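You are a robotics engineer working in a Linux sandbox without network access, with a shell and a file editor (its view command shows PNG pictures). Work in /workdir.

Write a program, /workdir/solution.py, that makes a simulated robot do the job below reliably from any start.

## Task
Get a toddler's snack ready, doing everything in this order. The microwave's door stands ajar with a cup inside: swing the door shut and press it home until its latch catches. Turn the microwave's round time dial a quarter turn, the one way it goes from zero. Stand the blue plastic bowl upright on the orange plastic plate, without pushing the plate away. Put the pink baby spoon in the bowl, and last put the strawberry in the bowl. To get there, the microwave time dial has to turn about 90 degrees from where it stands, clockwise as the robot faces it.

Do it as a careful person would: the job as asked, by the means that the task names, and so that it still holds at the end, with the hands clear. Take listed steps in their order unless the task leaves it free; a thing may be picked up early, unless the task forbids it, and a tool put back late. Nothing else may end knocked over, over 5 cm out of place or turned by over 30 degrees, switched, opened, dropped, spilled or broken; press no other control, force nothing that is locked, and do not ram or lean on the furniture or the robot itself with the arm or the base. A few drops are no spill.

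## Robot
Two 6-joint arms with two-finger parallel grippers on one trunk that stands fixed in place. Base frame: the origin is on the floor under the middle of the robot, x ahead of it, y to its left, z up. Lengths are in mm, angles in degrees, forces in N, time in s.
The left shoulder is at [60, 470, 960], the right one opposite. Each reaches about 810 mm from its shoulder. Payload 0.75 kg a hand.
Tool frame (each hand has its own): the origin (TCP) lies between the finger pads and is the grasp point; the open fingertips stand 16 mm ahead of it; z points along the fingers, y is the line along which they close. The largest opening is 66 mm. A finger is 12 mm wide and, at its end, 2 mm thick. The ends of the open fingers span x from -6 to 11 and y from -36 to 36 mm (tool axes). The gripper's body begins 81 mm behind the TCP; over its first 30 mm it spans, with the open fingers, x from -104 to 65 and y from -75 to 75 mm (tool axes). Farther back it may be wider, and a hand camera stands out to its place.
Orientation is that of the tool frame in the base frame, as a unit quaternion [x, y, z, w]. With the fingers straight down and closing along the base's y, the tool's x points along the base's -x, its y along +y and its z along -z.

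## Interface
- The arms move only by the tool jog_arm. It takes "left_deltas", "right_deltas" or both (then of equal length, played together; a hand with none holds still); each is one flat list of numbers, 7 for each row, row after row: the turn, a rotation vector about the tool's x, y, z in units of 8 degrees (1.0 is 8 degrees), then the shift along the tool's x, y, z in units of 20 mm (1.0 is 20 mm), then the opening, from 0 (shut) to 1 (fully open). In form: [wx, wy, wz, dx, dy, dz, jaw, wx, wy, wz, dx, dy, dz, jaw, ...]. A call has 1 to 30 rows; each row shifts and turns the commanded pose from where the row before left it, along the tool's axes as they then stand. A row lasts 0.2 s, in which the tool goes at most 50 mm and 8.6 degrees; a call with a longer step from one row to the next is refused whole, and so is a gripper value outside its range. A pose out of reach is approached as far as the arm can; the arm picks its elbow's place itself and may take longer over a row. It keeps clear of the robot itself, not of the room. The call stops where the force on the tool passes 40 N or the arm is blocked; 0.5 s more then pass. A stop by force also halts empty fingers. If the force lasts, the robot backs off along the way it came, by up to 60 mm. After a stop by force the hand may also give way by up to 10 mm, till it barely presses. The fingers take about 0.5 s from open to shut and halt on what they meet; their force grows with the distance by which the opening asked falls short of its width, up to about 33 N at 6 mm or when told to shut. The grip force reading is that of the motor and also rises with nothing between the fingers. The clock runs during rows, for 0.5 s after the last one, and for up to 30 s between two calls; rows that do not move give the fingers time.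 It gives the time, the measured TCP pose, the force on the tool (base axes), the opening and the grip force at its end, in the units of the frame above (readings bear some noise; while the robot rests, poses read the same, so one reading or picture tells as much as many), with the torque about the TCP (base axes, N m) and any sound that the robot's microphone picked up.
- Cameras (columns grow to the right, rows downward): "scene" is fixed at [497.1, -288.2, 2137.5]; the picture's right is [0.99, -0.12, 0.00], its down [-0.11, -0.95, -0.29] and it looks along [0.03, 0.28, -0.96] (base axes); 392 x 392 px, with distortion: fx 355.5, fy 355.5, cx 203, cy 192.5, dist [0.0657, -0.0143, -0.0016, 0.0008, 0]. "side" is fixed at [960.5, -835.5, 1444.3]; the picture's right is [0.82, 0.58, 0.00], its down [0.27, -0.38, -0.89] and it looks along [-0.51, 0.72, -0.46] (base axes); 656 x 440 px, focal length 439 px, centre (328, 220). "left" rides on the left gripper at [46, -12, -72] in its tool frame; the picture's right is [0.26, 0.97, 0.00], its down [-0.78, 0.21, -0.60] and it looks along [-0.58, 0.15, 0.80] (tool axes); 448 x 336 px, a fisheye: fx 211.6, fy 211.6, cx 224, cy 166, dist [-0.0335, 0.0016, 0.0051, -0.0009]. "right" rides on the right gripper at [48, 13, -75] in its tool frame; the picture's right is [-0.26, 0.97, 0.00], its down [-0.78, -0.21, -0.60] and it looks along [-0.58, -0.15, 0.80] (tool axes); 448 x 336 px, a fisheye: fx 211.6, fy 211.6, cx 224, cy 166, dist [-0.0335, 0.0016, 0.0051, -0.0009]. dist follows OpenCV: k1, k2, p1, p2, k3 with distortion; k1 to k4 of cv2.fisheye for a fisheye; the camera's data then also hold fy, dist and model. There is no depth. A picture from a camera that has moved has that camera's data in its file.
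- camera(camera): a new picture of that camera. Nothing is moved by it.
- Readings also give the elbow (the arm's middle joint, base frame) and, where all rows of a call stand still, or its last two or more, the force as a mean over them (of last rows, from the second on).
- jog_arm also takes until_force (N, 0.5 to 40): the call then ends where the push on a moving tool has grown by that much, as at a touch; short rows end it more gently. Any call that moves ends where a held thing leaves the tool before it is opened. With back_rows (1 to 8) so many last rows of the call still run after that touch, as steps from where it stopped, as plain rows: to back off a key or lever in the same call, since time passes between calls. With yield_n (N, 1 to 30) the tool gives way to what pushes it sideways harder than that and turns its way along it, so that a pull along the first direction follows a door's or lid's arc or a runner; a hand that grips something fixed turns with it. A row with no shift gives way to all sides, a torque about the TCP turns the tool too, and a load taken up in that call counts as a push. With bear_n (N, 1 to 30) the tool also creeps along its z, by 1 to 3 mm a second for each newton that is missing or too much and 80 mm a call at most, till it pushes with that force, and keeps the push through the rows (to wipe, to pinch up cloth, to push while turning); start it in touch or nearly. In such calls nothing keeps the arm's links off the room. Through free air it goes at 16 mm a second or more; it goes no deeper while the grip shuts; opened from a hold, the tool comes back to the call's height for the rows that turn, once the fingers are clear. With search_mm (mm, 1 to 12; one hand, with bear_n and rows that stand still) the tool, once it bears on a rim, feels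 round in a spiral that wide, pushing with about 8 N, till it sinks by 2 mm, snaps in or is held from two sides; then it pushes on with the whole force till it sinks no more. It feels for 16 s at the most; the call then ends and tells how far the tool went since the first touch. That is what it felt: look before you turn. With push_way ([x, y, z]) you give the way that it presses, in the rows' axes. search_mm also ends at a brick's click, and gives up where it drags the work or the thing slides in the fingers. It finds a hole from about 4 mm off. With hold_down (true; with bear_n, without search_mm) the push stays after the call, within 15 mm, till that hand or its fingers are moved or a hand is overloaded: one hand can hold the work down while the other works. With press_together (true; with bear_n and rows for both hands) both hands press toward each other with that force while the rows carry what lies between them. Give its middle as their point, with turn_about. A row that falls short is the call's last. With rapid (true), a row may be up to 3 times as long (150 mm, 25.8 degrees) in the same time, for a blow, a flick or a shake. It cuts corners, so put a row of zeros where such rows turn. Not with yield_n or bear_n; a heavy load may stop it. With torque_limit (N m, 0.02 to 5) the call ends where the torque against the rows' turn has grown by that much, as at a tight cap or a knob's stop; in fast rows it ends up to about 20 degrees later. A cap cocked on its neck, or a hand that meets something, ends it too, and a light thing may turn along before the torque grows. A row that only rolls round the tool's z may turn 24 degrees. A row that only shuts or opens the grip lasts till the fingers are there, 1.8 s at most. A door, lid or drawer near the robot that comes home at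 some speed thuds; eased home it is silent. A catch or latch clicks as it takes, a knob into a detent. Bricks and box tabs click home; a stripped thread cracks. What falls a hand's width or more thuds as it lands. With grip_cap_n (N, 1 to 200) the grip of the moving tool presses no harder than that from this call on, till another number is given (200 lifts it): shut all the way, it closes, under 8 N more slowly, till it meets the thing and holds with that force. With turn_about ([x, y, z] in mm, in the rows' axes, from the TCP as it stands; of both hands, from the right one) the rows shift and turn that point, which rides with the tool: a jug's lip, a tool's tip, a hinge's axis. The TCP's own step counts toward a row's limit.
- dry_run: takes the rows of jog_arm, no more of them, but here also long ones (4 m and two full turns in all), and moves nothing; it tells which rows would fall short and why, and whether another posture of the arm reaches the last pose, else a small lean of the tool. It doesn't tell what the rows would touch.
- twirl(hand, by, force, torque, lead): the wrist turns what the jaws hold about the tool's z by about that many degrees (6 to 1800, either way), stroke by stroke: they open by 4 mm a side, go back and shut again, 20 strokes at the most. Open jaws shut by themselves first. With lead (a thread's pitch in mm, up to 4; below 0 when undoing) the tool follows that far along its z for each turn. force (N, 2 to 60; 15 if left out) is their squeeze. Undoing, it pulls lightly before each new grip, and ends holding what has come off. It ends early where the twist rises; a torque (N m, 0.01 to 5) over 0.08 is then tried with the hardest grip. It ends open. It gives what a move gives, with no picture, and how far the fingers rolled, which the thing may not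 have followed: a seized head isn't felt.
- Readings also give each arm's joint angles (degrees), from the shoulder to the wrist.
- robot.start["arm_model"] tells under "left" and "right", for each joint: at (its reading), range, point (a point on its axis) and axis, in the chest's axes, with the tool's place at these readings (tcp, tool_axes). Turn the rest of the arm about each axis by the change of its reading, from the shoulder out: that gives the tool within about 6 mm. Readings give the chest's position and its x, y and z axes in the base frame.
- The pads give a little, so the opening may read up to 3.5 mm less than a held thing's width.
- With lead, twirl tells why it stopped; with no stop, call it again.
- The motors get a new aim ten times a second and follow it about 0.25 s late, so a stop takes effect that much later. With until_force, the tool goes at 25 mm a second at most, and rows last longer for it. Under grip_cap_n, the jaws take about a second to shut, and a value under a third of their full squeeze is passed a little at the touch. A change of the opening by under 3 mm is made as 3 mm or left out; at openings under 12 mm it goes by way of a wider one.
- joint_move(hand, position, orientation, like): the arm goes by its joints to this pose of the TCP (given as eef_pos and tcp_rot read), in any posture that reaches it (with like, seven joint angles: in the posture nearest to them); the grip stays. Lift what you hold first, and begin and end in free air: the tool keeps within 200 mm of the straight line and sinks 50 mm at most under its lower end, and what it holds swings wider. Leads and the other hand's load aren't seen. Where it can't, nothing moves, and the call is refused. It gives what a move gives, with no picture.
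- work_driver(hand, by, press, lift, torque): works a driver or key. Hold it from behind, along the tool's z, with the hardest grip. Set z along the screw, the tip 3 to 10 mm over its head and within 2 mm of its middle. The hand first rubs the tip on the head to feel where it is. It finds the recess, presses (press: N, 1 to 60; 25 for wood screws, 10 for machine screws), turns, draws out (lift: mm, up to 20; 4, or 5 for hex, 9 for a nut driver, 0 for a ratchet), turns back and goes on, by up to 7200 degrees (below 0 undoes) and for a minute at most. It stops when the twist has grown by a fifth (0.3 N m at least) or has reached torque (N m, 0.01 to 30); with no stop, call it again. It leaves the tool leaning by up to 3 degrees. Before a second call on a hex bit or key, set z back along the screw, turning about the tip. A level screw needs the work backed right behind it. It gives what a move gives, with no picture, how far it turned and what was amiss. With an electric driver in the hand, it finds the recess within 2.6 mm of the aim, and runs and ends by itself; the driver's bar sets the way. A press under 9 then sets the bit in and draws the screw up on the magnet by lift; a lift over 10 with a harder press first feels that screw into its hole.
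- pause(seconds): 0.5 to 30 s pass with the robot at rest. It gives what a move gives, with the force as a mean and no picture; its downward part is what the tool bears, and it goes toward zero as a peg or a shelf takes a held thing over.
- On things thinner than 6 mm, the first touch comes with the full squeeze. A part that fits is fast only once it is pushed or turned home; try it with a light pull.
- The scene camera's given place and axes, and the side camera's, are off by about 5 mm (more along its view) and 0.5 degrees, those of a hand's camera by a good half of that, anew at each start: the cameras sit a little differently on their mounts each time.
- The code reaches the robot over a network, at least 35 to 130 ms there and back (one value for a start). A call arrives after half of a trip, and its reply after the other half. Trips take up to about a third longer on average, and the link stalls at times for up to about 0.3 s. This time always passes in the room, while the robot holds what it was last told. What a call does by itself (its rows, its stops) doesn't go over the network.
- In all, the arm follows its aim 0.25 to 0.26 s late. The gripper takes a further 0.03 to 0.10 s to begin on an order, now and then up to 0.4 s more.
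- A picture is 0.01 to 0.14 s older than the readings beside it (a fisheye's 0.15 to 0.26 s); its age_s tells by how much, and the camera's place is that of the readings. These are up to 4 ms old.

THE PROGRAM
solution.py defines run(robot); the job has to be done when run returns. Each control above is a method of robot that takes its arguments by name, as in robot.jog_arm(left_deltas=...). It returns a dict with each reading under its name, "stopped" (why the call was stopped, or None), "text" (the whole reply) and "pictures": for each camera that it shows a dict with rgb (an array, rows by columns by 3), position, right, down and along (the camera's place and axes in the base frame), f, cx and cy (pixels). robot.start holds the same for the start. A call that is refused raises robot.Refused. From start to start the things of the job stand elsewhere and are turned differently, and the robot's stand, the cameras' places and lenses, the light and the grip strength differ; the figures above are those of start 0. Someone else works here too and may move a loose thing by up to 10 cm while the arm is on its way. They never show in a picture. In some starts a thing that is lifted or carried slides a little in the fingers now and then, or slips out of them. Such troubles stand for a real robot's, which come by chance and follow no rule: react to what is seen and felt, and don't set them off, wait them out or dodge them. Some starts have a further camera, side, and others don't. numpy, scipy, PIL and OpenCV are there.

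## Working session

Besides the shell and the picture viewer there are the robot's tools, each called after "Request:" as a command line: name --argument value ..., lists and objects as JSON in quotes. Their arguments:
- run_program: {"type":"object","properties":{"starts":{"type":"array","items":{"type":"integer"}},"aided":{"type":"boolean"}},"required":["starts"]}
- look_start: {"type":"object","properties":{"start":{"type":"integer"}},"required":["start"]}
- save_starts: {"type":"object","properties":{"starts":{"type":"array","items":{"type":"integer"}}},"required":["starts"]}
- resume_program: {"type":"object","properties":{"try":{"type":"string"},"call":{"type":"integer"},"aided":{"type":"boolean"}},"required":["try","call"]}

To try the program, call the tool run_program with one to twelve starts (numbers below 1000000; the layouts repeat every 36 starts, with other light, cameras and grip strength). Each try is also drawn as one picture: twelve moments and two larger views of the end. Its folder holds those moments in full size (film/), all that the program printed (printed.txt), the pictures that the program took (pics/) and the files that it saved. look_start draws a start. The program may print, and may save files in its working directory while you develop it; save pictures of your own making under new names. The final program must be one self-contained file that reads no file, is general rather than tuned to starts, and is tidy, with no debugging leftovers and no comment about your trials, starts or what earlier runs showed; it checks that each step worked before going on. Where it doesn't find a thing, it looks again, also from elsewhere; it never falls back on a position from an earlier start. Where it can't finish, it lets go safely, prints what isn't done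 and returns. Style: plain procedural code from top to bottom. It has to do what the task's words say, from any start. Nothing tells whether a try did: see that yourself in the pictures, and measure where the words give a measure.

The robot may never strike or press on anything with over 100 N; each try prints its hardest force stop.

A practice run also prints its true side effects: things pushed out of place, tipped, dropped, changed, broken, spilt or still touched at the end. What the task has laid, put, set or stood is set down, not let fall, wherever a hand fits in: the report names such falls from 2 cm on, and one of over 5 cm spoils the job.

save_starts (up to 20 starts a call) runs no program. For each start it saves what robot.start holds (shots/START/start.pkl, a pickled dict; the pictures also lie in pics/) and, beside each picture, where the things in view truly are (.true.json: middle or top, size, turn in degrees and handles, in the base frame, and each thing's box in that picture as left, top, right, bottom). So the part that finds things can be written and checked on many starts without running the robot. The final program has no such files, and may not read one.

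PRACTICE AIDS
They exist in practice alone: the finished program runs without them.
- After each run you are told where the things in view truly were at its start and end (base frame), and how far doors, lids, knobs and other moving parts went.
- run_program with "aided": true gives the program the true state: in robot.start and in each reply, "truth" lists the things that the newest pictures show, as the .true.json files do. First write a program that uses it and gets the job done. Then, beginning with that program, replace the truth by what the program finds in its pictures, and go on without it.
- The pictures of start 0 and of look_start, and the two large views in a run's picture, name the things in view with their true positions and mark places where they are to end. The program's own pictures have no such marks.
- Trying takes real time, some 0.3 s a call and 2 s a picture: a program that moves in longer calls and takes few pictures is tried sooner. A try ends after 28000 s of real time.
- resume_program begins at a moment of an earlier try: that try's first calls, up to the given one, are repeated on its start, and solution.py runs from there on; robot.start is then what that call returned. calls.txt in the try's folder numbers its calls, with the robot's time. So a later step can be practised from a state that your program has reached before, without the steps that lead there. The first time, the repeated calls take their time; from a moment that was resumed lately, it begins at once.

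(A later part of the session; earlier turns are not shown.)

```bash
cd /workdir; cat src/b_vision.py
```

```text
# ---------------------------------------------------------------- cameras

def project(view, points):
    q = (points - view['at']) @ view['axes']
    k = view['dist']
    if view['fisheye']:
        r = np.hypot(q[..., 0], q[..., 1]) + 1e-9
        t = np.arctan2(r, q[..., 2])
        s = t * (1 + k[0] * t ** 2 + k[1] * t ** 4 + k[2] * t ** 6 + k[3] * t ** 8) / r
        x, y = q[..., 0] * s, q[..., 1] * s
    else:
        a, b = q[..., 0] / q[..., 2], q[..., 1] / q[..., 2]
        r = a * a + b * b
        s = 1 + k[0] * r + k[1] * r * r + k[4] * r ** 3
        x, y = a * s + 2 * k[2] * a * b + k[3] * (r + 2 * a * a), b * s + k[2] * (r + 2 * b * b) + 2 * k[3] * a * b
    return np.stack([x, y], -1) * view['K'].diagonal()[:2] + view['K'][:2, 2]


def rays(view, pixels):
    """The directions of pixels, in the camera's axes."""
    undo = cv2.fisheye.undistortPoints if view['fisheye'] else cv2.undistortPoints
    xy = undo(np.array(pixels, float).reshape(-1, 1, 2), view['K'], view['dist']).reshape(-1, 2)
    return unit(np.c_[xy, np.ones(len(xy))])


def sample(view, points, image):
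    return map_coordinates(image, np.moveaxis(project(view, points), -1, 0)[::-1], order=1, mode='nearest')


def turned(view, E):
    """The view as it is if the hand truly stands turned by E, about its fingertips, from its reading."""
    return dict(view, at=view['pivot'] + E @ (view['at'] - view['pivot']), axes=E @ view['axes'])


def as_view(picture):
    """A picture with its camera's data, and with the colour cast taken out."""
    rgb = picture['rgb'].astype(np.float32) + 1
    grey = rgb[(rgb.min(2) > .7 * rgb.max(2)) & (rgb.min(2) > 25) & (rgb.max(2) < 235)]
    at = np.array(picture['position'], float)
    view = {'rgb': rgb / np.median(grey / grey.mean(1)[:, None], axis=0), 'shade': np.log(rgb.mean(2) + 14),
            'at': at, 'pivot': at, 'axes': np.array([picture[k] for k in ('right', 'down', 'along')], float).T,
            'K': np.array([[picture['f'], 0, picture['cx']], [0, picture.get('fy', picture['f']), picture['cy']], [0, 0, 1.]]),
            'dist': np.array(picture.get('dist', np.zeros(5)), float), 'fisheye': picture.get('model') == 'fisheye'}
    y, x = np.indices(rgb.shape[:2])
    view['hidden'] = np.uint8(view['fisheye'] & (np.hypot(x - picture['cx'], y - picture['cy']) > 1.03 * picture['f']))
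    view['hidden'][[0, -1]] = view['hidden'][:, [0, -1]] = 1
    return view


def find_mount(hand, view):
    """The camera's true place and its axes in the tool frame, from where it sees the outline of the open fingers."""
    p, R = pose(hand)
    view = dict(view, at=R.T @ (view['at'] - p) + TIP, axes=R.T @ view['axes'])
    corners = np.array([[13.3, 47.3, -9], [9.5, 32.6, 16], [-1.1, 32.6, 16], [-15.1, 36.3, -24]])
    points, normals = [], []
    for side in (1, -1):
        for a, b in zip(corners[:-1], corners[1:]):
            points.append(np.linspace(a, b, 14)[1:-1] * [1, side, 1])
            normals.append(unit(np.gradient(project(view, points[-1]), axis=0))[:, ::-1] * [-side, side])
    points, normals = np.vstack(points), np.vstack(normals)
    grey = gaussian_filter(np.sqrt(view['rgb'].mean(2) + 5), 1)

    def darkness(shift):
        pixels = project(view, points - shift[..., None, :])
        a, b = [map_coordinates(grey, np.moveaxis(pixels + k * normals, -1, 0)[::-1], order=1) for k in (1, -1)]
        return (b - a).mean(-1)

    shifts = np.mgrid[-13.5:14:1.5, -13.5:14:1.5, -15:15.1:1.5].reshape(3, -1).T
    simplex = shifts[darkness(shifts).argmin()] + np.eye(4, 3)
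    best = minimize(darkness, simplex[3], method='Nelder-Mead', options={'initial_simplex': simplex, 'xatol': .05})
    return view['at'] + best.x, view['axes']


def snap(camera):
    """A new picture; that of a hand's camera has the fingers marked as hidden."""
    reply = state['robot'].camera(camera=camera)
    view = as_view(reply['pictures'][camera])
    if camera in HANDS:
        p, R = pose(camera)
        at, axes = state['mount'][camera]
        view.update(at=p + R @ (at - TIP), axes=R @ axes, pivot=p)
        finger = np.array([[18, 70, -45], [18, 33, -40], [9.5, 0, 16], [-1.1, 0, 16], [-29, 7, -64], [-29, 70, -64]])
        outline = np.linspace(finger[:-1], finger[1:], 8, axis=1).reshape(-1, 3) + [0, width(camera) / 2, 0]
        for side in (1, -1):
            pixels = project(view, p + (outline * [1, side, 1] - TIP) @ R.T)
            cv2.fillPoly(view['hidden'], [pixels.round().astype(np.int32)], 1)
    return view


# ---------------------------------------------------------------- seeing the microwave

# The microwave's front, from the foot of its dial: x into it, y to the left, z up.
KEYS = np.array([[0, y, z] for z in (87, 57) for y in (30, 0, -30)] + [[0, 25.5, -63], [0, -25.5, -63]])
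KEY_RADII = [8.3] * 6 + [10] * 2
DISPLAY = np.array([2., 0, 131])
HINGE = np.array([4., 431, 0])
DIAL_HEIGHT, COUNTER_DEPTH = 118, 240      # how far the counter's top and its front edge lie from the dial


def key_maps(view, dial, size):
    """For each key, how much the picture looks like its ring at shifts of up to size mm from where it belongs."""
    y, z = np.meshgrid(np.arange(70., -71, -1), np.arange(125., -101, -1))
    pixels = project(view, np.stack([0 * y, y, z], -1) + dial).astype(np.float32)
    panel = cv2.remap(view['shade'].astype(np.float32), pixels[..., 0], pixels[..., 1], cv2.INTER_CUBIC)
    match = {}
    for radius in set(KEY_RADII):
        off = np.hypot(*np.mgrid[-15:16, -15:16]) - radius
        ring = np.exp(-off ** 2 / 2) - .5 * np.exp(-(off - 2.3) ** 2 / 2) - .5 * np.exp(-(off + 2.3) ** 2 / 2)
        match[radius] = cv2.filter2D(panel, -1, ring - ring.mean())
    return np.array([cv2.getRectSubPix(match[r], (2 * size + 1,) * 2, (70 - k[1], 125 - k[2])) for r, k in zip(KEY_RADII, KEYS)])


def best_shift(m):
    i, j = np.array(np.unravel_index(m[1:-1, 1:-1].argmax(), np.array(m.shape) - 2)) + 1
    y, z = [np.clip(.5 * (a - c) / min(a - 2 * b + c, -1e-6), -1, 1) for a, b, c in (m[i, j - 1:j + 2], m[i - 1:i + 2, j])]
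    return np.array([0, len(m) // 2 - j - y, len(m) // 2 - i - z])


def find_panel(view):
    """The dial's foot and the hand's error of turn, from the lit display and the keys under it; or None."""
    red, green, blue = cv2.split(cv2.GaussianBlur(view['rgb'], (3, 3), .6))
    cyan = (np.minimum(green, blue) - red) * (green > .65 * blue) * (blue > .85 * green)
    lit = (cyan > 14) & (cyan > .1 * green) & (cyan > .4 * cv2.dilate(cyan, np.ones((15, 15))))
    boxes = cv2.connectedComponentsWithStats(cv2.morphologyEx(lit.astype(np.uint8), cv2.MORPH_CLOSE, np.ones((7, 7))))[2][1:]
    best, x = 0, None
    for box in sorted(boxes, key=lambda b: -cyan[b[1]:b[1] + b[3], b[0]:b[0] + b[2]].max() * min(b[4], 100))[:3]:
        ray = view['axes'] @ rays(view, box[:2] + (box[2:4] - 1) / 2)[0]
        if box[4] < 25 or ray[0] < .4:
            continue
        for distance in 110 * 1.03 ** np.arange(62):
            display = view['at'] + ray * distance / ray[0]
            ends = project(view, display + np.array([[0, 33, 0], [0, -33, 0]]))
            if not .55 < box[2] / np.linalg.norm(ends[0] - ends[1]) < 1.6:
                continue
            for roll in (-6, -3, 0, 3, 6):
                dial = view['pivot'] + rot(roll, 0, 0) @ (display - view['pivot']) - DISPLAY
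                maps = key_maps(turned(view, rot(roll, 0, 0)), dial, 8).transpose(1, 2, 0)
                match = np.sqrt(np.clip(cv2.dilate(maps, np.ones((3, 3))), 0, 50)).mean(2)
                if match.max() > best:
                    best, x = match.max(), np.r_[dial + best_shift(match), roll, 0, 0]
    if x is None:
        return None
    for size in (6, 4, 3):
        guess = turned(view, rot(x[3:]))
        maps = key_maps(guess, x[:3], size)
        strength = maps.max((1, 2))
        rims = x[:3] + KEYS[:, None] + [[0, 9, 0], [0, -9, 0], [0, 0, 9], [0, 0, -9]]
        good = (strength > .4 * np.sort(strength)[-4]) & ~sample(guess, rims, view['hidden']).any(1)
        if good.sum() < 4:
            return None
        seen = project(guess, x[:3] + KEYS + [best_shift(m) for m in maps])[good]
        fitted = least_squares(lambda x: np.r_[(project(turned(view, rot(x[3:])), x[:3] + KEYS[good]) - seen).ravel() / .3,
                                               x[3:] / 3], x, loss='soft_l1')
        x = fitted.x
    agree = np.hypot(*fitted.fun[:-3].reshape(-1, 2).T) < 2.7
    return (x[:3], rot(x[3:])) if agree.sum() >= 6 and KEYS[good][agree][:, 2].min() < 0 else None


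def door_angle(view, dial):
    """How far the door stands open, from where its bright handle is seen; it counts as open if that isn't found."""
    z = np.arange(-70., 25, 3)
    handle = np.c_[-44.5 * (1 - ((z - 34) / 150) ** 2), 0 * z - 346, z]
    angles, match = np.arange(-2, 8, .1), []
    for angle in angles:
        middle = dial + HINGE + handle @ rot(0, 0, -angle).T
        across = unit(np.cross(middle - view['at'], UP))
        at = {k: sample(view, middle + k * across, view['shade']) for k in (-14, -12, -7, 0, 7, 12, 14)}
        edges = np.minimum(at[7] - at[12], .5) + np.minimum(at[-7] - at[-12], .5)
        match.append(np.mean(edges + .5 * (at[0] - np.maximum(at[14], at[-14]))))
    return angles[np.argmax(match)] if max(match) > .5 else angles[-1]


def dial_angle(view, dial):
    """How far the dial is turned, from the white pointer on its bar."""
    along, across = np.meshgrid(np.linspace(9, 15, 5), [0, -1, 1, -3.5, 3.5])
    pointer = np.stack([0 * along - 21, across, along], -1)
    angles = np.arange(-20, 250)
    at = np.array([sample(view, dial + pointer @ rot(a, 0, 0).T, view['shade']).mean(1) for a in angles]).T
    return angles[np.argmax(at[0] - np.maximum(at[3], at[4]) + .5 * (at[1] + at[2] - at[3] - at[4]))]


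# ---------------------------------------------------------------- seeing the things

def rings(*levels, x=0, squash=1):
    a = np.radians(np.arange(0, 360, 7.5))
    return np.vstack([np.c_[x + r * np.cos(a), squash * r * np.sin(a), z + 0 * a] for r, z in levels])


# The convex parts of each thing, from the middle of its foot; the spoon's head points along x.
SHAPE = {'plate': [rings((90, 21.5), (90, 17), (55, 0))],
         'bowl': [rings((60, 45.5), (57.5, 36), (49.5, 17), (26, 0))],
         'spoon': [rings((22.3, 8), (14, 0), x=47.7, squash=.63),
                   np.array([[x, side * y, z] for x, y in ((-70, 6.5), (-26, 6.3), (26, 4.4)) for side in (1, -1) for z in (0, 3.2)])],
         'strawberry': [rings((11.7, 0), (15, 3.7), (14, 14), (9.2, 24), (2.6, 31.5))]}
# Hue, how far glare draws it back as the saturation falls, its tolerance, and the least saturation.
COLOUR = {'plate': (31, 5, 9, .15), 'bowl': (217, -5, 20, .25), 'spoon': (338, 2.5, 20, .13), 'strawberry': (6, 0, 14, .45)}
COVERED_BY = {'plate': ('bowl', 'spoon'), 'bowl': ('spoon', 'strawberry'), 'spoon': ('strawberry',), 'strawberry': ()}


def coloured(view, name):
    """The pixels that have a thing's colour."""
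    hue, saturation, value = cv2.split(cv2.cvtColor(cv2.GaussianBlur(view['rgb'], (3, 3), .6), cv2.COLOR_RGB2HSV))
    middle, drift, tolerance, least = COLOUR[name]
    off = (hue + drift / (saturation + .01) - middle + 180) % 360 - 180
    own = saturation * ((abs(off) < tolerance) & (saturation * value > 14))
    return ((own > least) & (own > .5 * cv2.dilate(own, np.ones((5, 5))))).astype(np.uint8)


def beyond(corners, directions):
    """By how many radians each of these directions lies outside the convex outline of those of the corners."""
    w = unit(corners.mean(0))
    u = unit(np.cross(w, [0, 1, 0]))
    flat = corners @ np.c_[u, np.cross(w, u)] / np.maximum(corners @ w, .05)[:, None]
    hull = corners[cv2.convexHull(1000 * flat.astype(np.float32), returnPoints=False)[:, 0]]
    return (directions @ unit(np.cross(np.roll(hull, -1, 0), hull)).T).max(1)


def outside(view, parts, c, Q, directions):
    """By how many pixels these rays pass outside the outline of convex parts that stand at c with the axes Q."""
    return view['K'][0, 0] * np.min([beyond(unit((part @ Q.T + c - view['at']) @ view['axes']), directions) for part in parts], axis=0)


def fit_outline(view, name, edge, c, Q, loose):
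    """Shifts and turns a thing, and tilts the camera, within about loose, till its outline lies on the edge's rays."""
    def gap(x):
        return outside(turned(view, rot(x[4], x[5], 0)), SHAPE[name], c + x[:3], rot(0, 0, x[3]) @ Q, edge) + .4

    x = np.zeros(6)
    for scale in (20, 12, 8, 5, 3, 2, 1.5, 1, 1, 1):
        e = gap(x)
        J = np.array([gap(x + .05 * k) - e for k in np.eye(6)]).T / .05
        weight = min(1, 20 / len(e)) * max(scale / 2, 1) ** 2 / (scale ** 2 + e * e)
        doubt = np.linalg.inv(J.T * weight @ J + np.diag(loose ** -2.))
        step = doubt @ (J.T @ (weight * e) + x / loose ** 2)
        x -= step / max(1, abs(step).max() / 15)
    return c + x[:3], rot(0, 0, x[3]) @ Q, rot(x[4], x[5], 0), np.sqrt(doubt[0, 0] + doubt[1, 1])


def overlap(view, name, c, Q, mask, blob, hidden):
    """The share that a thing's outline and the pixels of its colour have in common."""
    pixels = project(view, np.vstack(SHAPE[name]) @ Q.T + c)
    low, high = np.clip([pixels.min(0) - 2, pixels.max(0) + 3], 0, mask.shape[::-1]).astype(int)
    step = 1 + max(high - low) // 120
    grid = np.mgrid[low[0]:high[0]:step, low[1]:high[1]:step].reshape(2, -1).T
    grid = grid[hidden[grid[:, 1], grid[:, 0]] == 0]
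    if len(grid) < 12:
        return 0
    x, y = grid[outside(view, SHAPE[name], c, Q, rays(view, grid)) < 0].T
    return mask[y, x].sum() / max(len(x) + (blob > hidden).sum() / step ** 2 - blob[y, x].sum(), 1)


def blobs(view, name):
    """The pixels of a thing's colour, those where it can't be seen, and its larger patches, each with its edge's rays."""
    near = np.ones((9, 9) if view['fisheye'] else (3, 3))
    covered = np.zeros_like(view['hidden'])
    for other in COVERED_BY[name]:
        covered |= cv2.morphologyEx(coloured(view, other), cv2.MORPH_OPEN, np.ones((3, 3) if view['fisheye'] else (2, 2)))
    hidden = view['hidden'] | covered
    mask = cv2.morphologyEx(coloured(view, name) & ~view['hidden'], cv2.MORPH_CLOSE, near[:5, :5])
    labels = cv2.connectedComponents(cv2.dilate(mask | covered * (name == 'bowl'), near[:7, :7]))[1] * mask
    sizes = np.bincount(labels.ravel())[1:]
    patches = []
    for label in np.argsort(-sizes)[:min(6, (sizes > 20).sum())] + 1:
        blob = (labels == label).astype(np.uint8)
        pixels = np.vstack(cv2.findContours(blob, cv2.RETR_EXTERNAL, cv2.CHAIN_APPROX_NONE)[0])[:, 0]
        edge = rays(view, pixels)
        real = cv2.dilate(hidden, near)[pixels[:, 1], pixels[:, 0]] == 0
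        if name != 'spoon':
            real &= beyond(edge, edge) * view['K'][0, 0] > -2 - np.sqrt(blob.sum()) / 30
        if real.sum() >= 10:
            patches.append((blob, edge[real][::1 + real.sum() // 250]))
    return mask, hidden, patches


def locate(view, name, level, expected=None, held=False):
    """A thing's place and axes and the hand's error of turn, or None. It stands at about that level, unless it is held."""
    mask, hidden, patches = blobs(view, name)
    size = np.ptp(np.vstack(SHAPE[name]), axis=0)
    spin = 45 if name == 'spoon' else .01
    loose = np.array([200, 200, 8, spin, 3, 3] if view['fisheye'] else [200, 200, 2, spin, .01, .01])
    best, found = .55, None
    for blob, edge in patches:
        directions = rays(view, np.argwhere(blob)[::1 + int(blob.sum()) // 500, ::-1]) @ view['axes'].T
        ground = view['at'] + directions * (level + .6 * size[2] - view['at'][2]) / np.minimum(directions[:, 2:], -.02)
        middle = np.median(ground, axis=0)
        way = np.linalg.svd(ground - middle, full_matrices=False)[2][0]
        low, high = np.percentile((ground - middle) @ way, [1, 99])
        guesses = []
        if expected is not None and outside(view, SHAPE[name], *expected, directions @ view['axes']).min() < 0:
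            guesses.append((*expected, np.array([2, 2, 2, spin / 4, 5, 5]) if held else np.minimum(loose, 15), .03))
        near = min(np.linalg.norm(middle - s) for s in SHOULDER.values()) < 950
        if near and not held and .4 < (high - low) / size[0] < 6:
            middle = (middle + way * (low + high) / 2 * (name == 'spoon')) * [1, 1, 0] + level * UP
            guesses += [(middle, rot(0, 0, heading(way) + turn), loose, 0) for turn in ((0, 180) if name == 'spoon' else (0,))]
        for c, Q, freedom, bonus in guesses:
            c, Q, E, doubt = fit_outline(view, name, edge, c, Q, freedom)
            score = overlap(turned(view, E), name, c, Q, mask, blob, hidden) + bonus
            if DEBUG: print('     ', int(blob.sum()), len(edge), c.round(), rotvec(E).round(1), round(doubt, 1), round(score, 2), bonus)
            if score > best and doubt < 20 and (held or abs(c[2] - level) < 30 and np.linalg.norm(rotvec(E)) < 11):
                best, found = score, (c, Q, E)
    return found
DEBUG = False
```

```bash
cd /workdir; cat src/c_microwave.py
```

```text
# ---------------------------------------------------------------- the microwave

def find_microwave():
    """Looks along the counter for the microwave's panel, then measures it from nearer."""
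    for y, z in ((150, 1135), (300, 1135), (0, 1135), (80, 1090), (220, 1180), (-80, 1100)):
        move('left', [365, y, z], leaning(72, 0))
        found = find_panel(snap('left'))
        if found:
            reach('left', found[0] + [-280, 10, 70], leaning(72, 0), within=8)
            state['dial'] = (find_panel(snap('left')) or found)[0]
            state['counter'] = state['dial'][2] - DIAL_HEIGHT
            return True
    return False


def dial_axes():
    """Tool axes that face the dial as squarely as the arm's reach allows."""
    for toward in range(0, -26, -2):
        R = leaning(80, toward)
        if np.linalg.norm(wrist('left', state['dial'] - [13, 0, 0], R)) < 562:
            break
    return R


def view_panel():
    """Measures the panel from close by. Gives that picture and the hand's error of turn, or None."""
    R = dial_axes()
    for offset in ([0, 0, -12], [-25, 0, -20], [-10, 15, 0], [-50, -15, -10]):
        reach('left', state['dial'] - 95 * R[:, 2] + offset, R, within=3)
        if width('left') < OPEN - 3:
            set_jaw('left', OPEN, rows=1)
        view = snap('left')
        found = find_panel(view)
        if found and np.linalg.norm(found[0] - state['dial']) < 40:
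            state['dial'] = found[0]
            return turned(view, found[1]), found[1]
    return None


def on_door(angle):
    """The pose of shut fingertips on the door's face, near its handle, with the door open by that angle."""
    return state['dial'] + HINGE + rot(0, 0, -angle) @ [-4, -290, 75], leaning(64, -min(.6 * angle, 30))


def press_door(firmly):
    """Pushes on the door till it clicks or the force stops the hand; firmly, it then adds short, growing pushes."""
    state['clicked'] = False
    home, R = on_door(0)
    while not state['clicked'] and pose('left')[0][0] < home[0] + 15:
        if not move('left', [pose('left')[0][0] + 3, home[1], home[2]], R, step=1.6):
            break
    stalled, R = pose('left')
    for length in (3, 4, 5, 6, 7, 8, 9.5, 11, 12.5) if firmly else ():
        if state['clicked'] or pose('left')[0][0] > stalled[0] + 7:
            break
        jog('left', [[0, 0, 0, *R.T @ [length / 20, 0, 0], 0], [0] * 7])
        force = re.search(r'at (\d+) N', state['reading']['stopped'] or '')
        if force and int(force[1]) > 68:
            break


def shut_door():
    """Swings the door to and presses it home, more firmly if the latch hasn't caught."""
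    move('left', state['dial'] + [-290, 180, 85], leaning(64, -20), 0)
    angles = (48, 36, 24, 14, 8)
    for attempt in range(4):
        move('left', *on_door(angles[0]), 0)
        for angle in angles[1:]:
            move('left', *on_door(angle), step=8)
        move('left', *on_door(4.5), step=4)
        press_door(firmly=attempt > 0)
        move('left', on_door(0)[0] - [50, 0, 0], step=10)
        move('left', state['dial'] + [-130, 100, 60], leaning(70, -5))
        seen = view_panel()
        angle = door_angle(seen[0], state['dial']) if seen else 8
        if angle < 1.3 or state['clicked'] and angle < 2:
            return True
        move('left', state['dial'] + [-130, 100, 60], leaning(70, -5), 0)
        angles = (14, 8)
    return False


def turn_dial():
    """Pinches the dial's bar and turns it clockwise till its pointer is seen a quarter turn from zero."""
    for attempt in range(5):
        seen = view_panel()
        if not seen:
            return False
        angle = dial_angle(seen[0], state['dial'])
        if abs(angle - 90) < 7 or attempt == 4:
            return abs(angle - 90) < 15
        square = seen[1].T @ dial_axes()
        R = square @ rot(0, 0, angle)
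        bar = state['dial'] - [13.5, 0, 0]
        reach('left', bar - 40 * R[:, 2], R, 26)
        reach('left', bar - 18 * R[:, 2], R, step=8, within=1)
        creep('left', bar, R, step=3, feel=6)
        set_jaw('left', 0, grip_cap_n=12)
        if 5 < width('left') < 22:
            move('left', bar, square @ rot(0, 0, 90), turn=4)
        set_jaw('left', 30)
        creep('left', bar - 25 * R[:, 2], step=4)
        move('left', bar - 60 * R[:, 2])
```

```bash
cd /workdir; cat src/d_things.py; cat src/z_dev.py; cat build.sh
```

```text
# ---------------------------------------------------------------- planning a pick and a place

GOAL = {'bowl': 'plate', 'spoon': 'bowl', 'strawberry': 'bowl'}
JAW = {'bowl': 30, 'spoon': 32, 'strawberry': 52}           # the opening to come at a thing with
RELEASE = {'bowl': 26, 'spoon': 24, 'strawberry': 39}       # the opening to let go of it with
GRIP = {'bowl': 200, 'spoon': 200, 'strawberry': 3.5}
HELD_WIDTH = {'spoon': (4, 24), 'strawberry': (18, 38)}
FLOOR = {'plate': 7, 'bowl': 5}                             # the height of the inside bottom
WALL = 22                                                   # the lean of the bowl's wall under its rim
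TURNS = np.arange(0, 360, 15)
# The heights of the round things' tops at distances from their middles, with some room round their sides.
PROFILE = {'plate': ([50, 84, 96, 98], [7, 22, 22, -99]), 'bowl': ([21, 43, 52, 66, 68], [5, 19, 46, 46, -99]),
           'strawberry': ([22, 24], [33, -99])}


def holds(name):
    """The ways to hold a thing: a cost, and the fingertips' place and the tool's axes in the thing's frame."""
    ways = []
    if name == 'bowl':
        wall = leaning(WALL, 0)
        for slant in (0, 15, 30, 42):
            for side in (90, -90):
                G = wall @ rot(0, 0, side) @ rot(0, -slant, 0)
                ways.append((slant / 25, [-58.5, 0, 46] + 10 * wall[:, 2] + 10 / np.cos(np.radians(slant)) * G[:, 2], G))
    if name == 'spoon':
        for along in (-50, -20, 8):
            for toward in (0, 180):
                for tilt in (0, 15, 30, 40, 48):
                    ways.append(((tilt / 40) ** 2 + (8 - along) / 150, [along, 0, 5.3 * np.sin(np.radians(tilt))], leaning(tilt, toward)))
    if name == 'strawberry':
        for tilt in (15, 25, 35, 45, 52):
            ways.append((abs(tilt - 30) / 30, [6 * np.sin(np.radians(tilt)), 0, 5 + tilt / 14], leaning(tilt, 0)))
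    return [np.array(column, float) for column in zip(*ways)]


def leeway(name):
    """Turns of the tool from a hold, with their costs, that the thing follows as the fingers shut on it."""
    if name == 'bowl':
        return [(tilt / 8, rot(0, -tilt, 0)) for tilt in (0, 7, 14)]
    if name == 'spoon':
        return [((skew / 9) ** 2, rot(0, 0, skew)) for skew in (0, 12, -12, 24, -24, 36, -36)]
    return [(0, np.eye(3))]


def goal_poses(name):
    """The poses in which a thing may be let go on its goal: cost, place and axes."""
    poses = []
    for turn in TURNS:
        T = rot(0, 0, turn)
        if name == 'bowl':
            for tilt in (0, 7, 14):
                Q = T @ rot(0, -tilt, 0)
                poses += [((tilt / 9) ** 2 + (off / 9) ** 2, T @ [-26 - off, 0, 0] + Q @ [26, 0, 0], Q) for off in (0, 7, 14)]
        if name == 'spoon':
            for slope in (24, 18, 12, 6):
                Q = T @ rot(0, slope, 0)
                over_rim = 70 - (101 - slope / 2) / np.cos(np.radians(slope))
                poses.append((((24 - slope) / 12) ** 2, T @ [-59, 0, 45] - Q @ [over_rim, 0, 0], Q))
        if name == 'strawberry':
            for tilt in (-12, 0, 12):
                Q = T @ rot(0, -tilt, 0)
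                poses += [(abs(tilt) / 12 + (z / 10) ** 2, T @ [x, y, z], Q)
                          for x in (-16, -8, 0, 8, 16) for y in (-12, 0, 12) for z in range(6, 31, 4)]
    cost, c, Q = [np.array(column, float) for column in zip(*poses)]
    c += place[GOAL[name]][0] + FLOOR[GOAL[name]] * UP
    if name == 'strawberry':
        cost += np.maximum(surface(c, 'strawberry') - c[:, 2], 0)
    return cost, c, Q


def counter_poses(name):
    """Poses in which a thing may be set down on the way, on the strip of counter before the microwave's front."""
    edge = state['dial'][0] - COUNTER_DEPTH
    spots = [(edge + x, y, state['counter']) for x in (45, 60, 80, 110) for y in range(-400, 200, 20)]
    c, Q = np.repeat(spots, len(TURNS), axis=0), np.array([rot(0, 0, turn) for turn in TURNS] * len(spots))
    outline = np.vstack(SHAPE[name])[::5]
    outline = np.vstack([outline, outline + 8 * unit(outline * [1, 1, 0]), [[0, 0, 0]]])
    there = c[:, None] + outline @ Q.transpose(0, 2, 1)
    blocked = (surface(there, name) > there[..., 2] + 3).any(1)
    return (np.maximum(edge + 20 - there[..., 0].min(1), 0) / 30) ** 2 + np.where(blocked, np.inf, 0), c, Q


def surface(points, without):
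    """The height of what lies under points: counter, microwave, and all things but one."""
    by_microwave = (points[..., 0] > state['dial'][0] - 45) & (points[..., 1] > state['dial'][1] - 65)
    top = state['counter'] + 400 * by_microwave
    for name, (c, Q) in place.items():
        offset = points - c
        if name == 'spoon' != without:
            x, y = np.moveaxis(offset @ rot(0, 0, heading(Q[:, 0]))[:, :2], -1, 0)
            over = (abs(x) < 74) & (abs(y) < np.where(x > 26, 17, 10))
            top = np.maximum(top, over * (c[2] + x * Q[2, 0] + np.where(x > 26, 7, 4)))
        elif name != without:
            top = np.maximum(top, c[2] + np.interp(np.hypot(offset[..., 0], offset[..., 1]), *PROFILE[name]))
    return top


def gripper(opening):
    """Points on the fingers and on the body, from the fingertips, in the tool's axes."""
    edges = [[(9.5, 1, 16), (13, 14, -9), (18, 37, -45)], [(-1, 1, 16), (-15, 4, -24), (-29, 30, -64)], [(9.5, 1, 16), (13, 2, -9), (18, 2, -45)]]
    finger = np.vstack([np.linspace(a, b, 4, endpoint=False) for e in edges for a, b in zip(e, e[1:])] + [(18, 37, -45)]) + [0, opening / 2, 0]
    body = [(x, y, -81) for x, y in ((65, 0), (65, 25), (45, 50), (25, 75), (-40, 75), (-104, 40))]
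    half = np.vstack([finger, body])
    return np.vstack([half, half * [1, -1, 1]]) - TIP


def pose_cost(hand, name, p, R, opening):
    """How ill each of these tool poses suits the arm: its reach, its joints' ranges, and room for the gripper."""
    shape = p.shape[:-1]
    p, R = p.reshape(-1, 3), R.reshape(-1, 3, 3)
    w = wrist(hand, p, R)
    length = np.linalg.norm(w, axis=1)
    rise, bend = arm_angles(hand, p, R)
    forearm = Rotation.from_euler('ZY', np.c_[heading(w), bend - rise], degrees=True)
    roll, pitch, spin = (forearm.inv() * Rotation.from_matrix(R @ rot(0, -90, 0))).as_euler('XYX', degrees=True).T
    cost = (np.maximum(length - 535, 0) / 18) ** 2 + (roll / 60) ** 2 + (spin / 160) ** 4
    cost[(length > STRETCH) | (rise < 13) | (pitch < 10) | (pitch > 118) | (abs(roll) > 140) | (abs(spin) > 165)] = np.inf
    possible = np.isfinite(cost)
    points = gripper(opening)
    there = p[possible, None] + points @ R[possible].transpose(0, 2, 1)
    lacking = (surface(there, name) - there[..., 2] - .08 * points[:, 2]).max(1, initial=0)
    cost[possible] += np.where(lacking > 9, np.inf, (np.maximum(lacking - 2, 0) / 2) ** 2)
    return cost.reshape(shape)


def hold_costs(hand, name, hold, poses, opening, turn=np.eye(3)):
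    """For each hold and each pose of the thing: the cost, the fingertips' place and the tool's axes."""
    cost, c, Q = poses
    p = c + np.einsum('nij,hj->hni', Q, hold[1])
    R = Q @ turn @ hold[2][:, None]
    return cost + pose_cost(hand, name, p, R, opening), p, R


def onward_costs(name):
    """The poses on the counter, each costed by the best way from there to the goal, in one or two more carries."""
    hold, (own, c, Q) = holds(name), counter_poses(name)
    direct = np.array([hold_costs(h, name, hold, goal_poses(name), RELEASE[name])[0].min(1) for h in HANDS])
    there = np.array([hold_costs(h, name, hold, (own, c, Q), JAW[name])[0] for h in HANDS])
    rest = direct
    for _ in range(2):
        onward = 5 + (there + (hold[0] + rest)[..., None]).min((0, 1))
        if name != 'spoon':
            onward = np.repeat(onward.reshape(-1, len(TURNS)).min(1), len(TURNS))
        rest = np.minimum(direct, (there + onward).min(2))
    return own + onward, c, Q


def plan_place(hand, name, hold, relay):
    """For each hold: the least cost, the tool's pose and the thing's pose at letting go, and whether that is the goal."""
    goal = goal_poses(name)
    poses = [np.concatenate(pair) for pair in zip(goal, relay)]
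    cost, p, R = hold_costs(hand, name, hold, poses, RELEASE[name])
    return [(cost[h, n], (p[h, n], R[h, n]), (poses[1][n], poses[2][n]), n < len(goal[0])) for h, n in enumerate(cost.argmin(1))]


def plan_pick(name):
    """The best hand, hold and tool pose to take a thing with, or None."""
    c, Q = place[name]
    Q = np.array([Q] if name == 'spoon' else [rot(0, 0, turn) for turn in TURNS])
    hold, relay = holds(name), onward_costs(name)
    best, plan = np.inf, None
    for hand in HANDS:
        rest = hold[0] + [way[0] for way in plan_place(hand, name, hold, relay)]
        for extra, turn in leeway(name):
            cost, p, R = hold_costs(hand, name, hold, (extra, c, Q), JAW[name], turn)
            cost += rest[:, None]
            h, n = np.unravel_index(cost.argmin(), cost.shape)
            if cost[h, n] < best:
                best, plan = cost[h, n], (hand, (hold[1][h], hold[2][h]), p[h, n], R[h, n])
    return plan


# ---------------------------------------------------------------- finding, picking and placing

def level_of(name):
    on_plate = name == 'bowl' and 'plate' in place and name in place and np.hypot(*(place[name][0] - place['plate'][0])[:2]) < 60
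    return state['counter'] + FLOOR['plate'] * on_plate


def note(name, c, Q):
    """Notes a thing's place; a spoon that lies in the bowl goes with it."""
    if name == 'bowl' and 'spoon' in place and place['spoon'][1][2, 0] < -.3:
        place['spoon'] = place['spoon'][0] + c - place['bowl'][0], place['spoon'][1]
    place[name] = c, Q


def settled(name, c, Q, on_goal):
    """The pose in which a thing comes to rest when it is let go in this one."""
    if name != 'spoon':
        return c, np.eye(3)
    T = rot(0, 0, heading(Q[:, 0]))
    return (place['bowl'][0] + T @ [-30, 0, 33], T @ rot(0, 28, 0)) if on_goal else (c, T)


def look(camera, name):
    """Measures a thing anew. Gives the hand's error of turn, or None if the thing isn't seen."""
    found = locate(snap(camera), name, level_of(name), place.get(name))
    if not found:
        return None
    note(name, *found[:2])
    return found[2] if name in FLOOR else np.eye(3)


def search(name):
    """Finds a thing with the fixed cameras, or else by looking over the counter with each hand."""
    for hand in HANDS:
        park(hand)
    for camera in state['fixed cameras']:
        if look(camera, name) is not None:
            return True
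    for hand, headings in (('right', (5, 35, -20)), ('left', (-30, -50))):
        for toward in headings:
            travel(hand, SHOULDER[hand] + rot(0, 0, toward) @ [410, 0, 170], leaning(20, toward), OPEN)
            if look(hand, name) is not None:
                return True
        park(hand)
    return False


def change(before, after):
    """How far a thing has gone between two looks, and the turn that it has made."""
    return np.hypot(*(after[0] - before[0])[:2]), after[1] @ before[1].T


def approach(name):
    """Brings open fingers near a thing in stages, looking at each; it plans anew where the thing has been moved.

    Gives the hand, the hold and the tool's pose for the grip, or None."""
    for _ in range(4):
        plan = plan_pick(name)
        if not plan:
            return None
        hand, hold, p, R = plan
        park(HANDS[hand == 'left'])
        E = np.eye(3)
        for back, above, allowed in ((70, 60, 40), (50, 25, 20), (38, 8, 10)):
            if above == 60:
                travel(hand, p - back * R[:, 2] + above * UP, R, OPEN)
            else:
                reach(hand, p - back * R[:, 2] + above * UP, E.T @ R, step=15, within=3)
            before = place[name]
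            E = look(hand, name)
            if E is None:
                return None
            distance, turn = change(before, place[name])
            turn = turn if name == 'spoon' else np.eye(3)
            p, R = place[name][0] + turn @ (p - before[0]), turn @ R
            if distance > allowed or abs(rotvec(turn)[2]) > 15:
                break
        else:
            return hand, hold, p, E.T @ R
    return None


def still_held(hand, name, hold):
    """The hold that the hand now has on a thing, or None if it has lost it. The bowl's thin wall can't be felt, so it is looked at."""
    if name != 'bowl':
        return hold if HELD_WIDTH[name][0] < width(hand) < HELD_WIDTH[name][1] else None
    p, R = pose(hand)
    Q = R @ hold[1].T
    c = p - Q @ hold[0]
    found = locate(snap(hand), name, c[2], (c, Q), held=True)
    if not found:
        return None
    c, Q, E = found
    g, G = Q.T @ (p - c), Q.T @ E @ R
    square = rot(0, 0, 180 - heading(g) + heading(hold[0]) - 180)
    return (square @ g, square @ G) if 40 < np.hypot(*g[:2]) < 68 and 15 < g[2] < 52 else None


def let_go(hand, name):
    """Opens the fingers slowly and draws them back along their length."""
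    set_jaw(hand, RELEASE[name], rows=4)
    p, R = pose(hand)
    creep(hand, p - 24 * R[:, 2] + 4 * UP)
    move(hand, p - 50 * R[:, 2] + 25 * UP, R, step=15)


def pick(name):
    """Grips a thing and lifts it a little. Gives the hand and its hold, or None."""
    plan = approach(name)
    if not plan:
        return None
    hand, hold, p, R = plan
    reach(hand, p - 30 * R[:, 2] + 3 * UP, R, JAW[name], step=10)
    creep(hand, p + (5 * UP if name == 'spoon' else 0), R)
    if name == 'spoon':
        touch_down(hand, 25)
    set_jaw(hand, 0, grip_cap_n=GRIP[name])
    if name == 'bowl' or still_held(hand, name, hold):
        reach(hand, pose(hand)[0] + 32 * UP, step=10, within=6)
        hold = still_held(hand, name, hold)
        if hold:
            return hand, hold
    let_go(hand, name)
    return None


def carry(hand, name, hold, p, R):
    """Takes a held thing to a pose, keeping it as low as what lies on the way allows."""
    outline = (np.vstack(SHAPE[name]) - hold[0]) @ hold[1]
    points = np.vstack([outline, gripper(width(hand))])
    a, b = lean_and_spin(hand, *pose(hand)), lean_and_spin(hand, p, R)
    path = np.linspace(a, b, 13)
    axes = [rot(c[3:6]) @ rot(0, 0, c[6]) @ DOWN for c in path]
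    there = np.array([c[:3] + points @ C.T for c, C in zip(path, axes)])
    lift = np.clip((surface(there, name) + 20 - there[..., 2]).max(1), 0, 90)
    for i in (0, 3, 6, 9, 12):
        by = lift[max(i - 3, 0):i + 4].max()
        if (i or by > 3) and not move(hand, path[i, :3] + by * UP, axes[i], step=20, turn=5):
            return False
    return reach(hand, p, R, step=12, within=4)


def put(hand, name, hold):
    """Carries a held thing to its goal, or to a spot from which the goal can be reached, and sets it down there."""
    goal, E = GOAL[name], np.eye(3)
    hover = {'bowl': 38, 'spoon': 55, 'strawberry': 60}[name] * UP
    relay, way, steady = onward_costs(name), None, False
    for attempt in range(7):
        if way is None:
            way = plan_place(hand, name, [None, hold[0][None], hold[1][None]], relay)[0]
            p, R = way[1]
            thing = way[2]
        if not np.isfinite(way[0]):
            break
        carry(hand, name, hold, p + (hover if way[3] else 25 * UP), E.T @ R)
        now = still_held(hand, name, hold)
        if not now:
            let_go(hand, name)
            return
        slid = np.linalg.norm(now[0] - hold[0]) > 6 or np.linalg.norm(rotvec(now[1] @ hold[1].T)) > 6
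        hold, before = now, place[goal]
        if way[3]:
            seen = look(hand, goal)
            if seen is None:
                look('scene', goal)
                way = None
                continue
            E = seen
        shift = place[goal][0] - before[0]
        p, thing = p + shift, (thing[0] + shift, thing[1])
        if slid or np.hypot(*shift[:2]) > 25:
            way = None
        elif np.linalg.norm(shift) < 5:
            steady = True
            break
    if not steady:
        p, R = pose(hand)
        p, thing = p - max(p[2] - surface(p, name) - hold[0][2], 0) * UP, None
    move(hand, p + 16 * UP, E.T @ R, step=8)
    creep(hand, p + (4 * UP if name == 'bowl' or not way[3] else 0), E.T @ R)
    if name == 'bowl' or not way[3]:
        touch_down(hand, 14)
    let_go(hand, name)
    if thing:
        note(name, *settled(name, *thing, way[3]))


def inside_bowl(view, name):
    """Whether enough of a thing shows within the bowl's rim."""
    c = place['bowl'][0]
    pixels = np.argwhere(coloured(view, name))[:, ::-1]
    if len(pixels) == 0:
        return False
    count = (outside(view, [rings((56, 45.5))], c, np.eye(3), rays(view, pixels)) < 0).sum()
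    return count * (np.linalg.norm(c - view['at']) / view['K'][0, 0]) ** 2 > {'spoon': 500, 'strawberry': 250}[name]


def is_done(name):
    """Looks from above whether a thing is on its goal."""
    for hand in HANDS:
        park(hand)
    for camera in state['fixed cameras']:
        view = snap(camera)
        bowl = locate(view, 'bowl', level_of('bowl'), place['bowl'])
        plate = locate(view, 'plate', level_of('plate'), place['plate'])
        if bowl and plate:
            note('bowl', *bowl[:2])
            note('plate', *plate[:2])
            return np.hypot(*(bowl[0] - plate[0])[:2]) < 26 if name == 'bowl' else inside_bowl(view, name)
    return False


def serve(name):
    """Brings a thing to its goal, in as many carries as it takes."""
    for _ in range(8):
        if not search(name):
            return False
        held = pick(name)
        if held:
            put(held[0], name, held[1])
            if is_done(name):
                return True
    return False


def find_things():
    return all(search(name) for name in SHAPE)


def run(robot):
    place.clear()
    state.update(robot=robot, reading=robot.start, clicked=False, counter=0, mount={},
                 jaw={hand: OPEN for hand in HANDS}, lag={hand: np.zeros(2) for hand in HANDS})
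    state['fixed cameras'] = [camera for camera in ('scene', 'side') if camera in robot.start['pictures']]
    for hand in HANDS:
        state['mount'][hand] = find_mount(hand, as_view(robot.start['pictures'][hand]))
    park('right')

    steps = [('shut the microwave door', lambda: find_microwave() and shut_door()),
             ('turn the time dial', turn_dial),
             ('stand the bowl on the plate', lambda: find_things() and serve('bowl')),
             ('put the spoon in the bowl', lambda: serve('spoon')),
             ('put the strawberry in the bowl', lambda: serve('strawberry'))]
    while steps and steps[0][1]():
        steps.pop(0)

    for hand in HANDS:
        park(hand)
    print('Not done: ' + '; '.join(words for words, step in steps) + '.' if steps else 'The snack is ready.')


# ================= development hooks
import pickle as _pk, time as _tm, traceback as _tb, sys as _sys
np.set_printoptions(precision=1, suppress=True, linewidth=220)
_D = dict(calls=0, views=[], truth={}, all=[])
def _log(*a):
    with open('log.txt', 'a') as f: f.write(' '.join(str(x) for x in a) + '\n')
_N = {'plastic bowl': 'bowl', 'plastic plate': 'plate', 'baby spoon': 'spoon', 'strawberry': 'strawberry', 'microwave door': 'door', 'microwave time dial': 'dial'}
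def _tr(name):
    t = _D['truth'].get(name)
    return '' if not t else f"T{name}={t['now']}" if 'now' in t else f"T{name}={t['centre']} yaw {t['yaw']} tilt {t.get('tilt')} z{t.get('foot_top_z')}"
class _R:
    def __init__(s, r): s.r = r; s.start = r.start
    def __getattr__(s, k):
        def f(**kw):
            r = getattr(s.r, k)(**kw); _D['calls'] += 1
            _D['all'].append((k, kw, {a: b for a, b in r.items() if a not in ('pictures', 'truth')}))
            for t in r.get('truth', []):
                if t['name'] in _N and 'centre' in t: _D['truth'][_N[t['name']]] = t
            h = [l for l in r['text'].split('\n') if l.startswith('heard')]
            if h or r.get('stopped'): _log('   !!', _D['calls'], k, h, (r.get('stopped') or '')[:170])
            return r
        return f
def _wrap(name, before=None, after=None):
    g = globals(); f = g[name]
    def w(*a, **k):
        if before: before(*a, **k)
        t = _tm.process_time(); r = f(*a, **k); _D['dt'] = round(_tm.process_time() - t, 1)
        if after: after(r, *a, **k)
        return r
    g[name] = w
def _mv(r, hand, p, R=None, *a, **k):
    q, Q = pose(hand); s = state['reading']
    _log('      .', _D['calls'], _sys._getframe(2).f_code.co_name, hand[0], q, 'err', q - np.array(p), 'F', s[hand + '_contact_force'], 'w', s[hand + '_width'], 'J', [round(x) for x in s[hand + '_joint angles']], 'd', round(np.linalg.norm(wrist(hand, q, Q))))
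_wrap('move', after=_mv)
_wrap('set_jaw', after=lambda r, h, o, **k: _log('   jaw', _D['calls'], o, 'w', width(h), 'grip', state['reading'][h + '_grip_force']))
def _loc(r, view, name, level, expected=None, held=False):
    _D['views'].append((dict(view, rgb=view['rgb'].astype(np.float16), shade=None), name, level, expected, held, _D['truth'].get(name), r, _D['calls']))
    _log('   locate', _D['calls'], name, 'hand' if view['fisheye'] else 'fixed', 'held' * held, r and (r[0], round(float(heading(r[1][:, 0]))), rotvec(r[2])), _tr(name), _D['dt'])
_wrap('locate', after=_loc)
_wrap('find_panel', after=lambda r, v: _log('   panel', _D['calls'], r and (r[0], rotvec(r[1])), _D['dt']))
_wrap('door_angle', after=lambda r, *a: _log('   door', round(r, 1), _tr('door')))
_wrap('dial_angle', after=lambda r, *a: _log('   dial', r, _tr('dial')))
_wrap('press_door', after=lambda r, firmly: _log('   pressed', firmly, state['clicked'], pose('left')[0] - on_door(0)[0], _tr('door')))
def _ax(R): return f'tilt {np.degrees(np.arccos(-R[2, 2])):.0f} toward {heading(R[:, 2]):.0f}'
_wrap('plan_pick', after=lambda r, n: _log('  plan_pick', n, r and (r[0], r[1][0], _ax(r[1][1]), r[2], _ax(r[3]), round(np.linalg.norm(wrist(r[0], r[2], r[3])))), _D['dt']))
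_wrap('plan_place', after=lambda r, h, n, *a: len(r) == 1 and _log('  plan_place', n, round(r[0][0], 1), r[0][1][0], _ax(r[0][1][1]), 'thing', r[0][2][0], rotvec(r[0][2][1]), 'goal' if r[0][3] else 'relay', round(np.linalg.norm(wrist(h, *r[0][1])))))
_wrap('still_held', after=lambda r, h, n, hold: _log('   held', n, width(h), r and (r[0], rotvec(r[1] @ hold[1].T)), _tr(n)))
_wrap('let_go', before=lambda h, n: _log('   before release', _D['calls'], _tr(n), _tr(GOAL[n])), after=lambda r, h, n: _log('   after release', _D['calls'], _tr(n), _tr(GOAL[n])))
for _n in ('shut_door', 'turn_dial', 'serve', 'is_done', 'pick', 'inside_bowl'):
    _wrap(_n, after=lambda r, *a, _n=_n: _log('#', _n, [x for x in a if isinstance(x, str)], bool(r), 'call', _D['calls'], 't', state['reading']['time_s']))
_run = run
def run(robot):
    try: _run(_R(robot))
    except Exception:
        _log(_tb.format_exc()); raise
    finally:
        _pk.dump(_D['views'], open('views.pkl', 'wb'))
        _pk.dump([('start', {}, {a: b for a, b in robot.start.items() if a not in ('pictures', 'truth')})] + _D['all'], open('calls.pkl', 'wb'))
#!/bin/sh
cd /workdir/src; cat a_motion.py b_vision.py c_microwave.py d_things.py > ../clean.py
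if [ "$1" = final ]; then cp ../clean.py ../solution.py; else cat ../clean.py z_dev.py $1 > ../solution.py; fi
```

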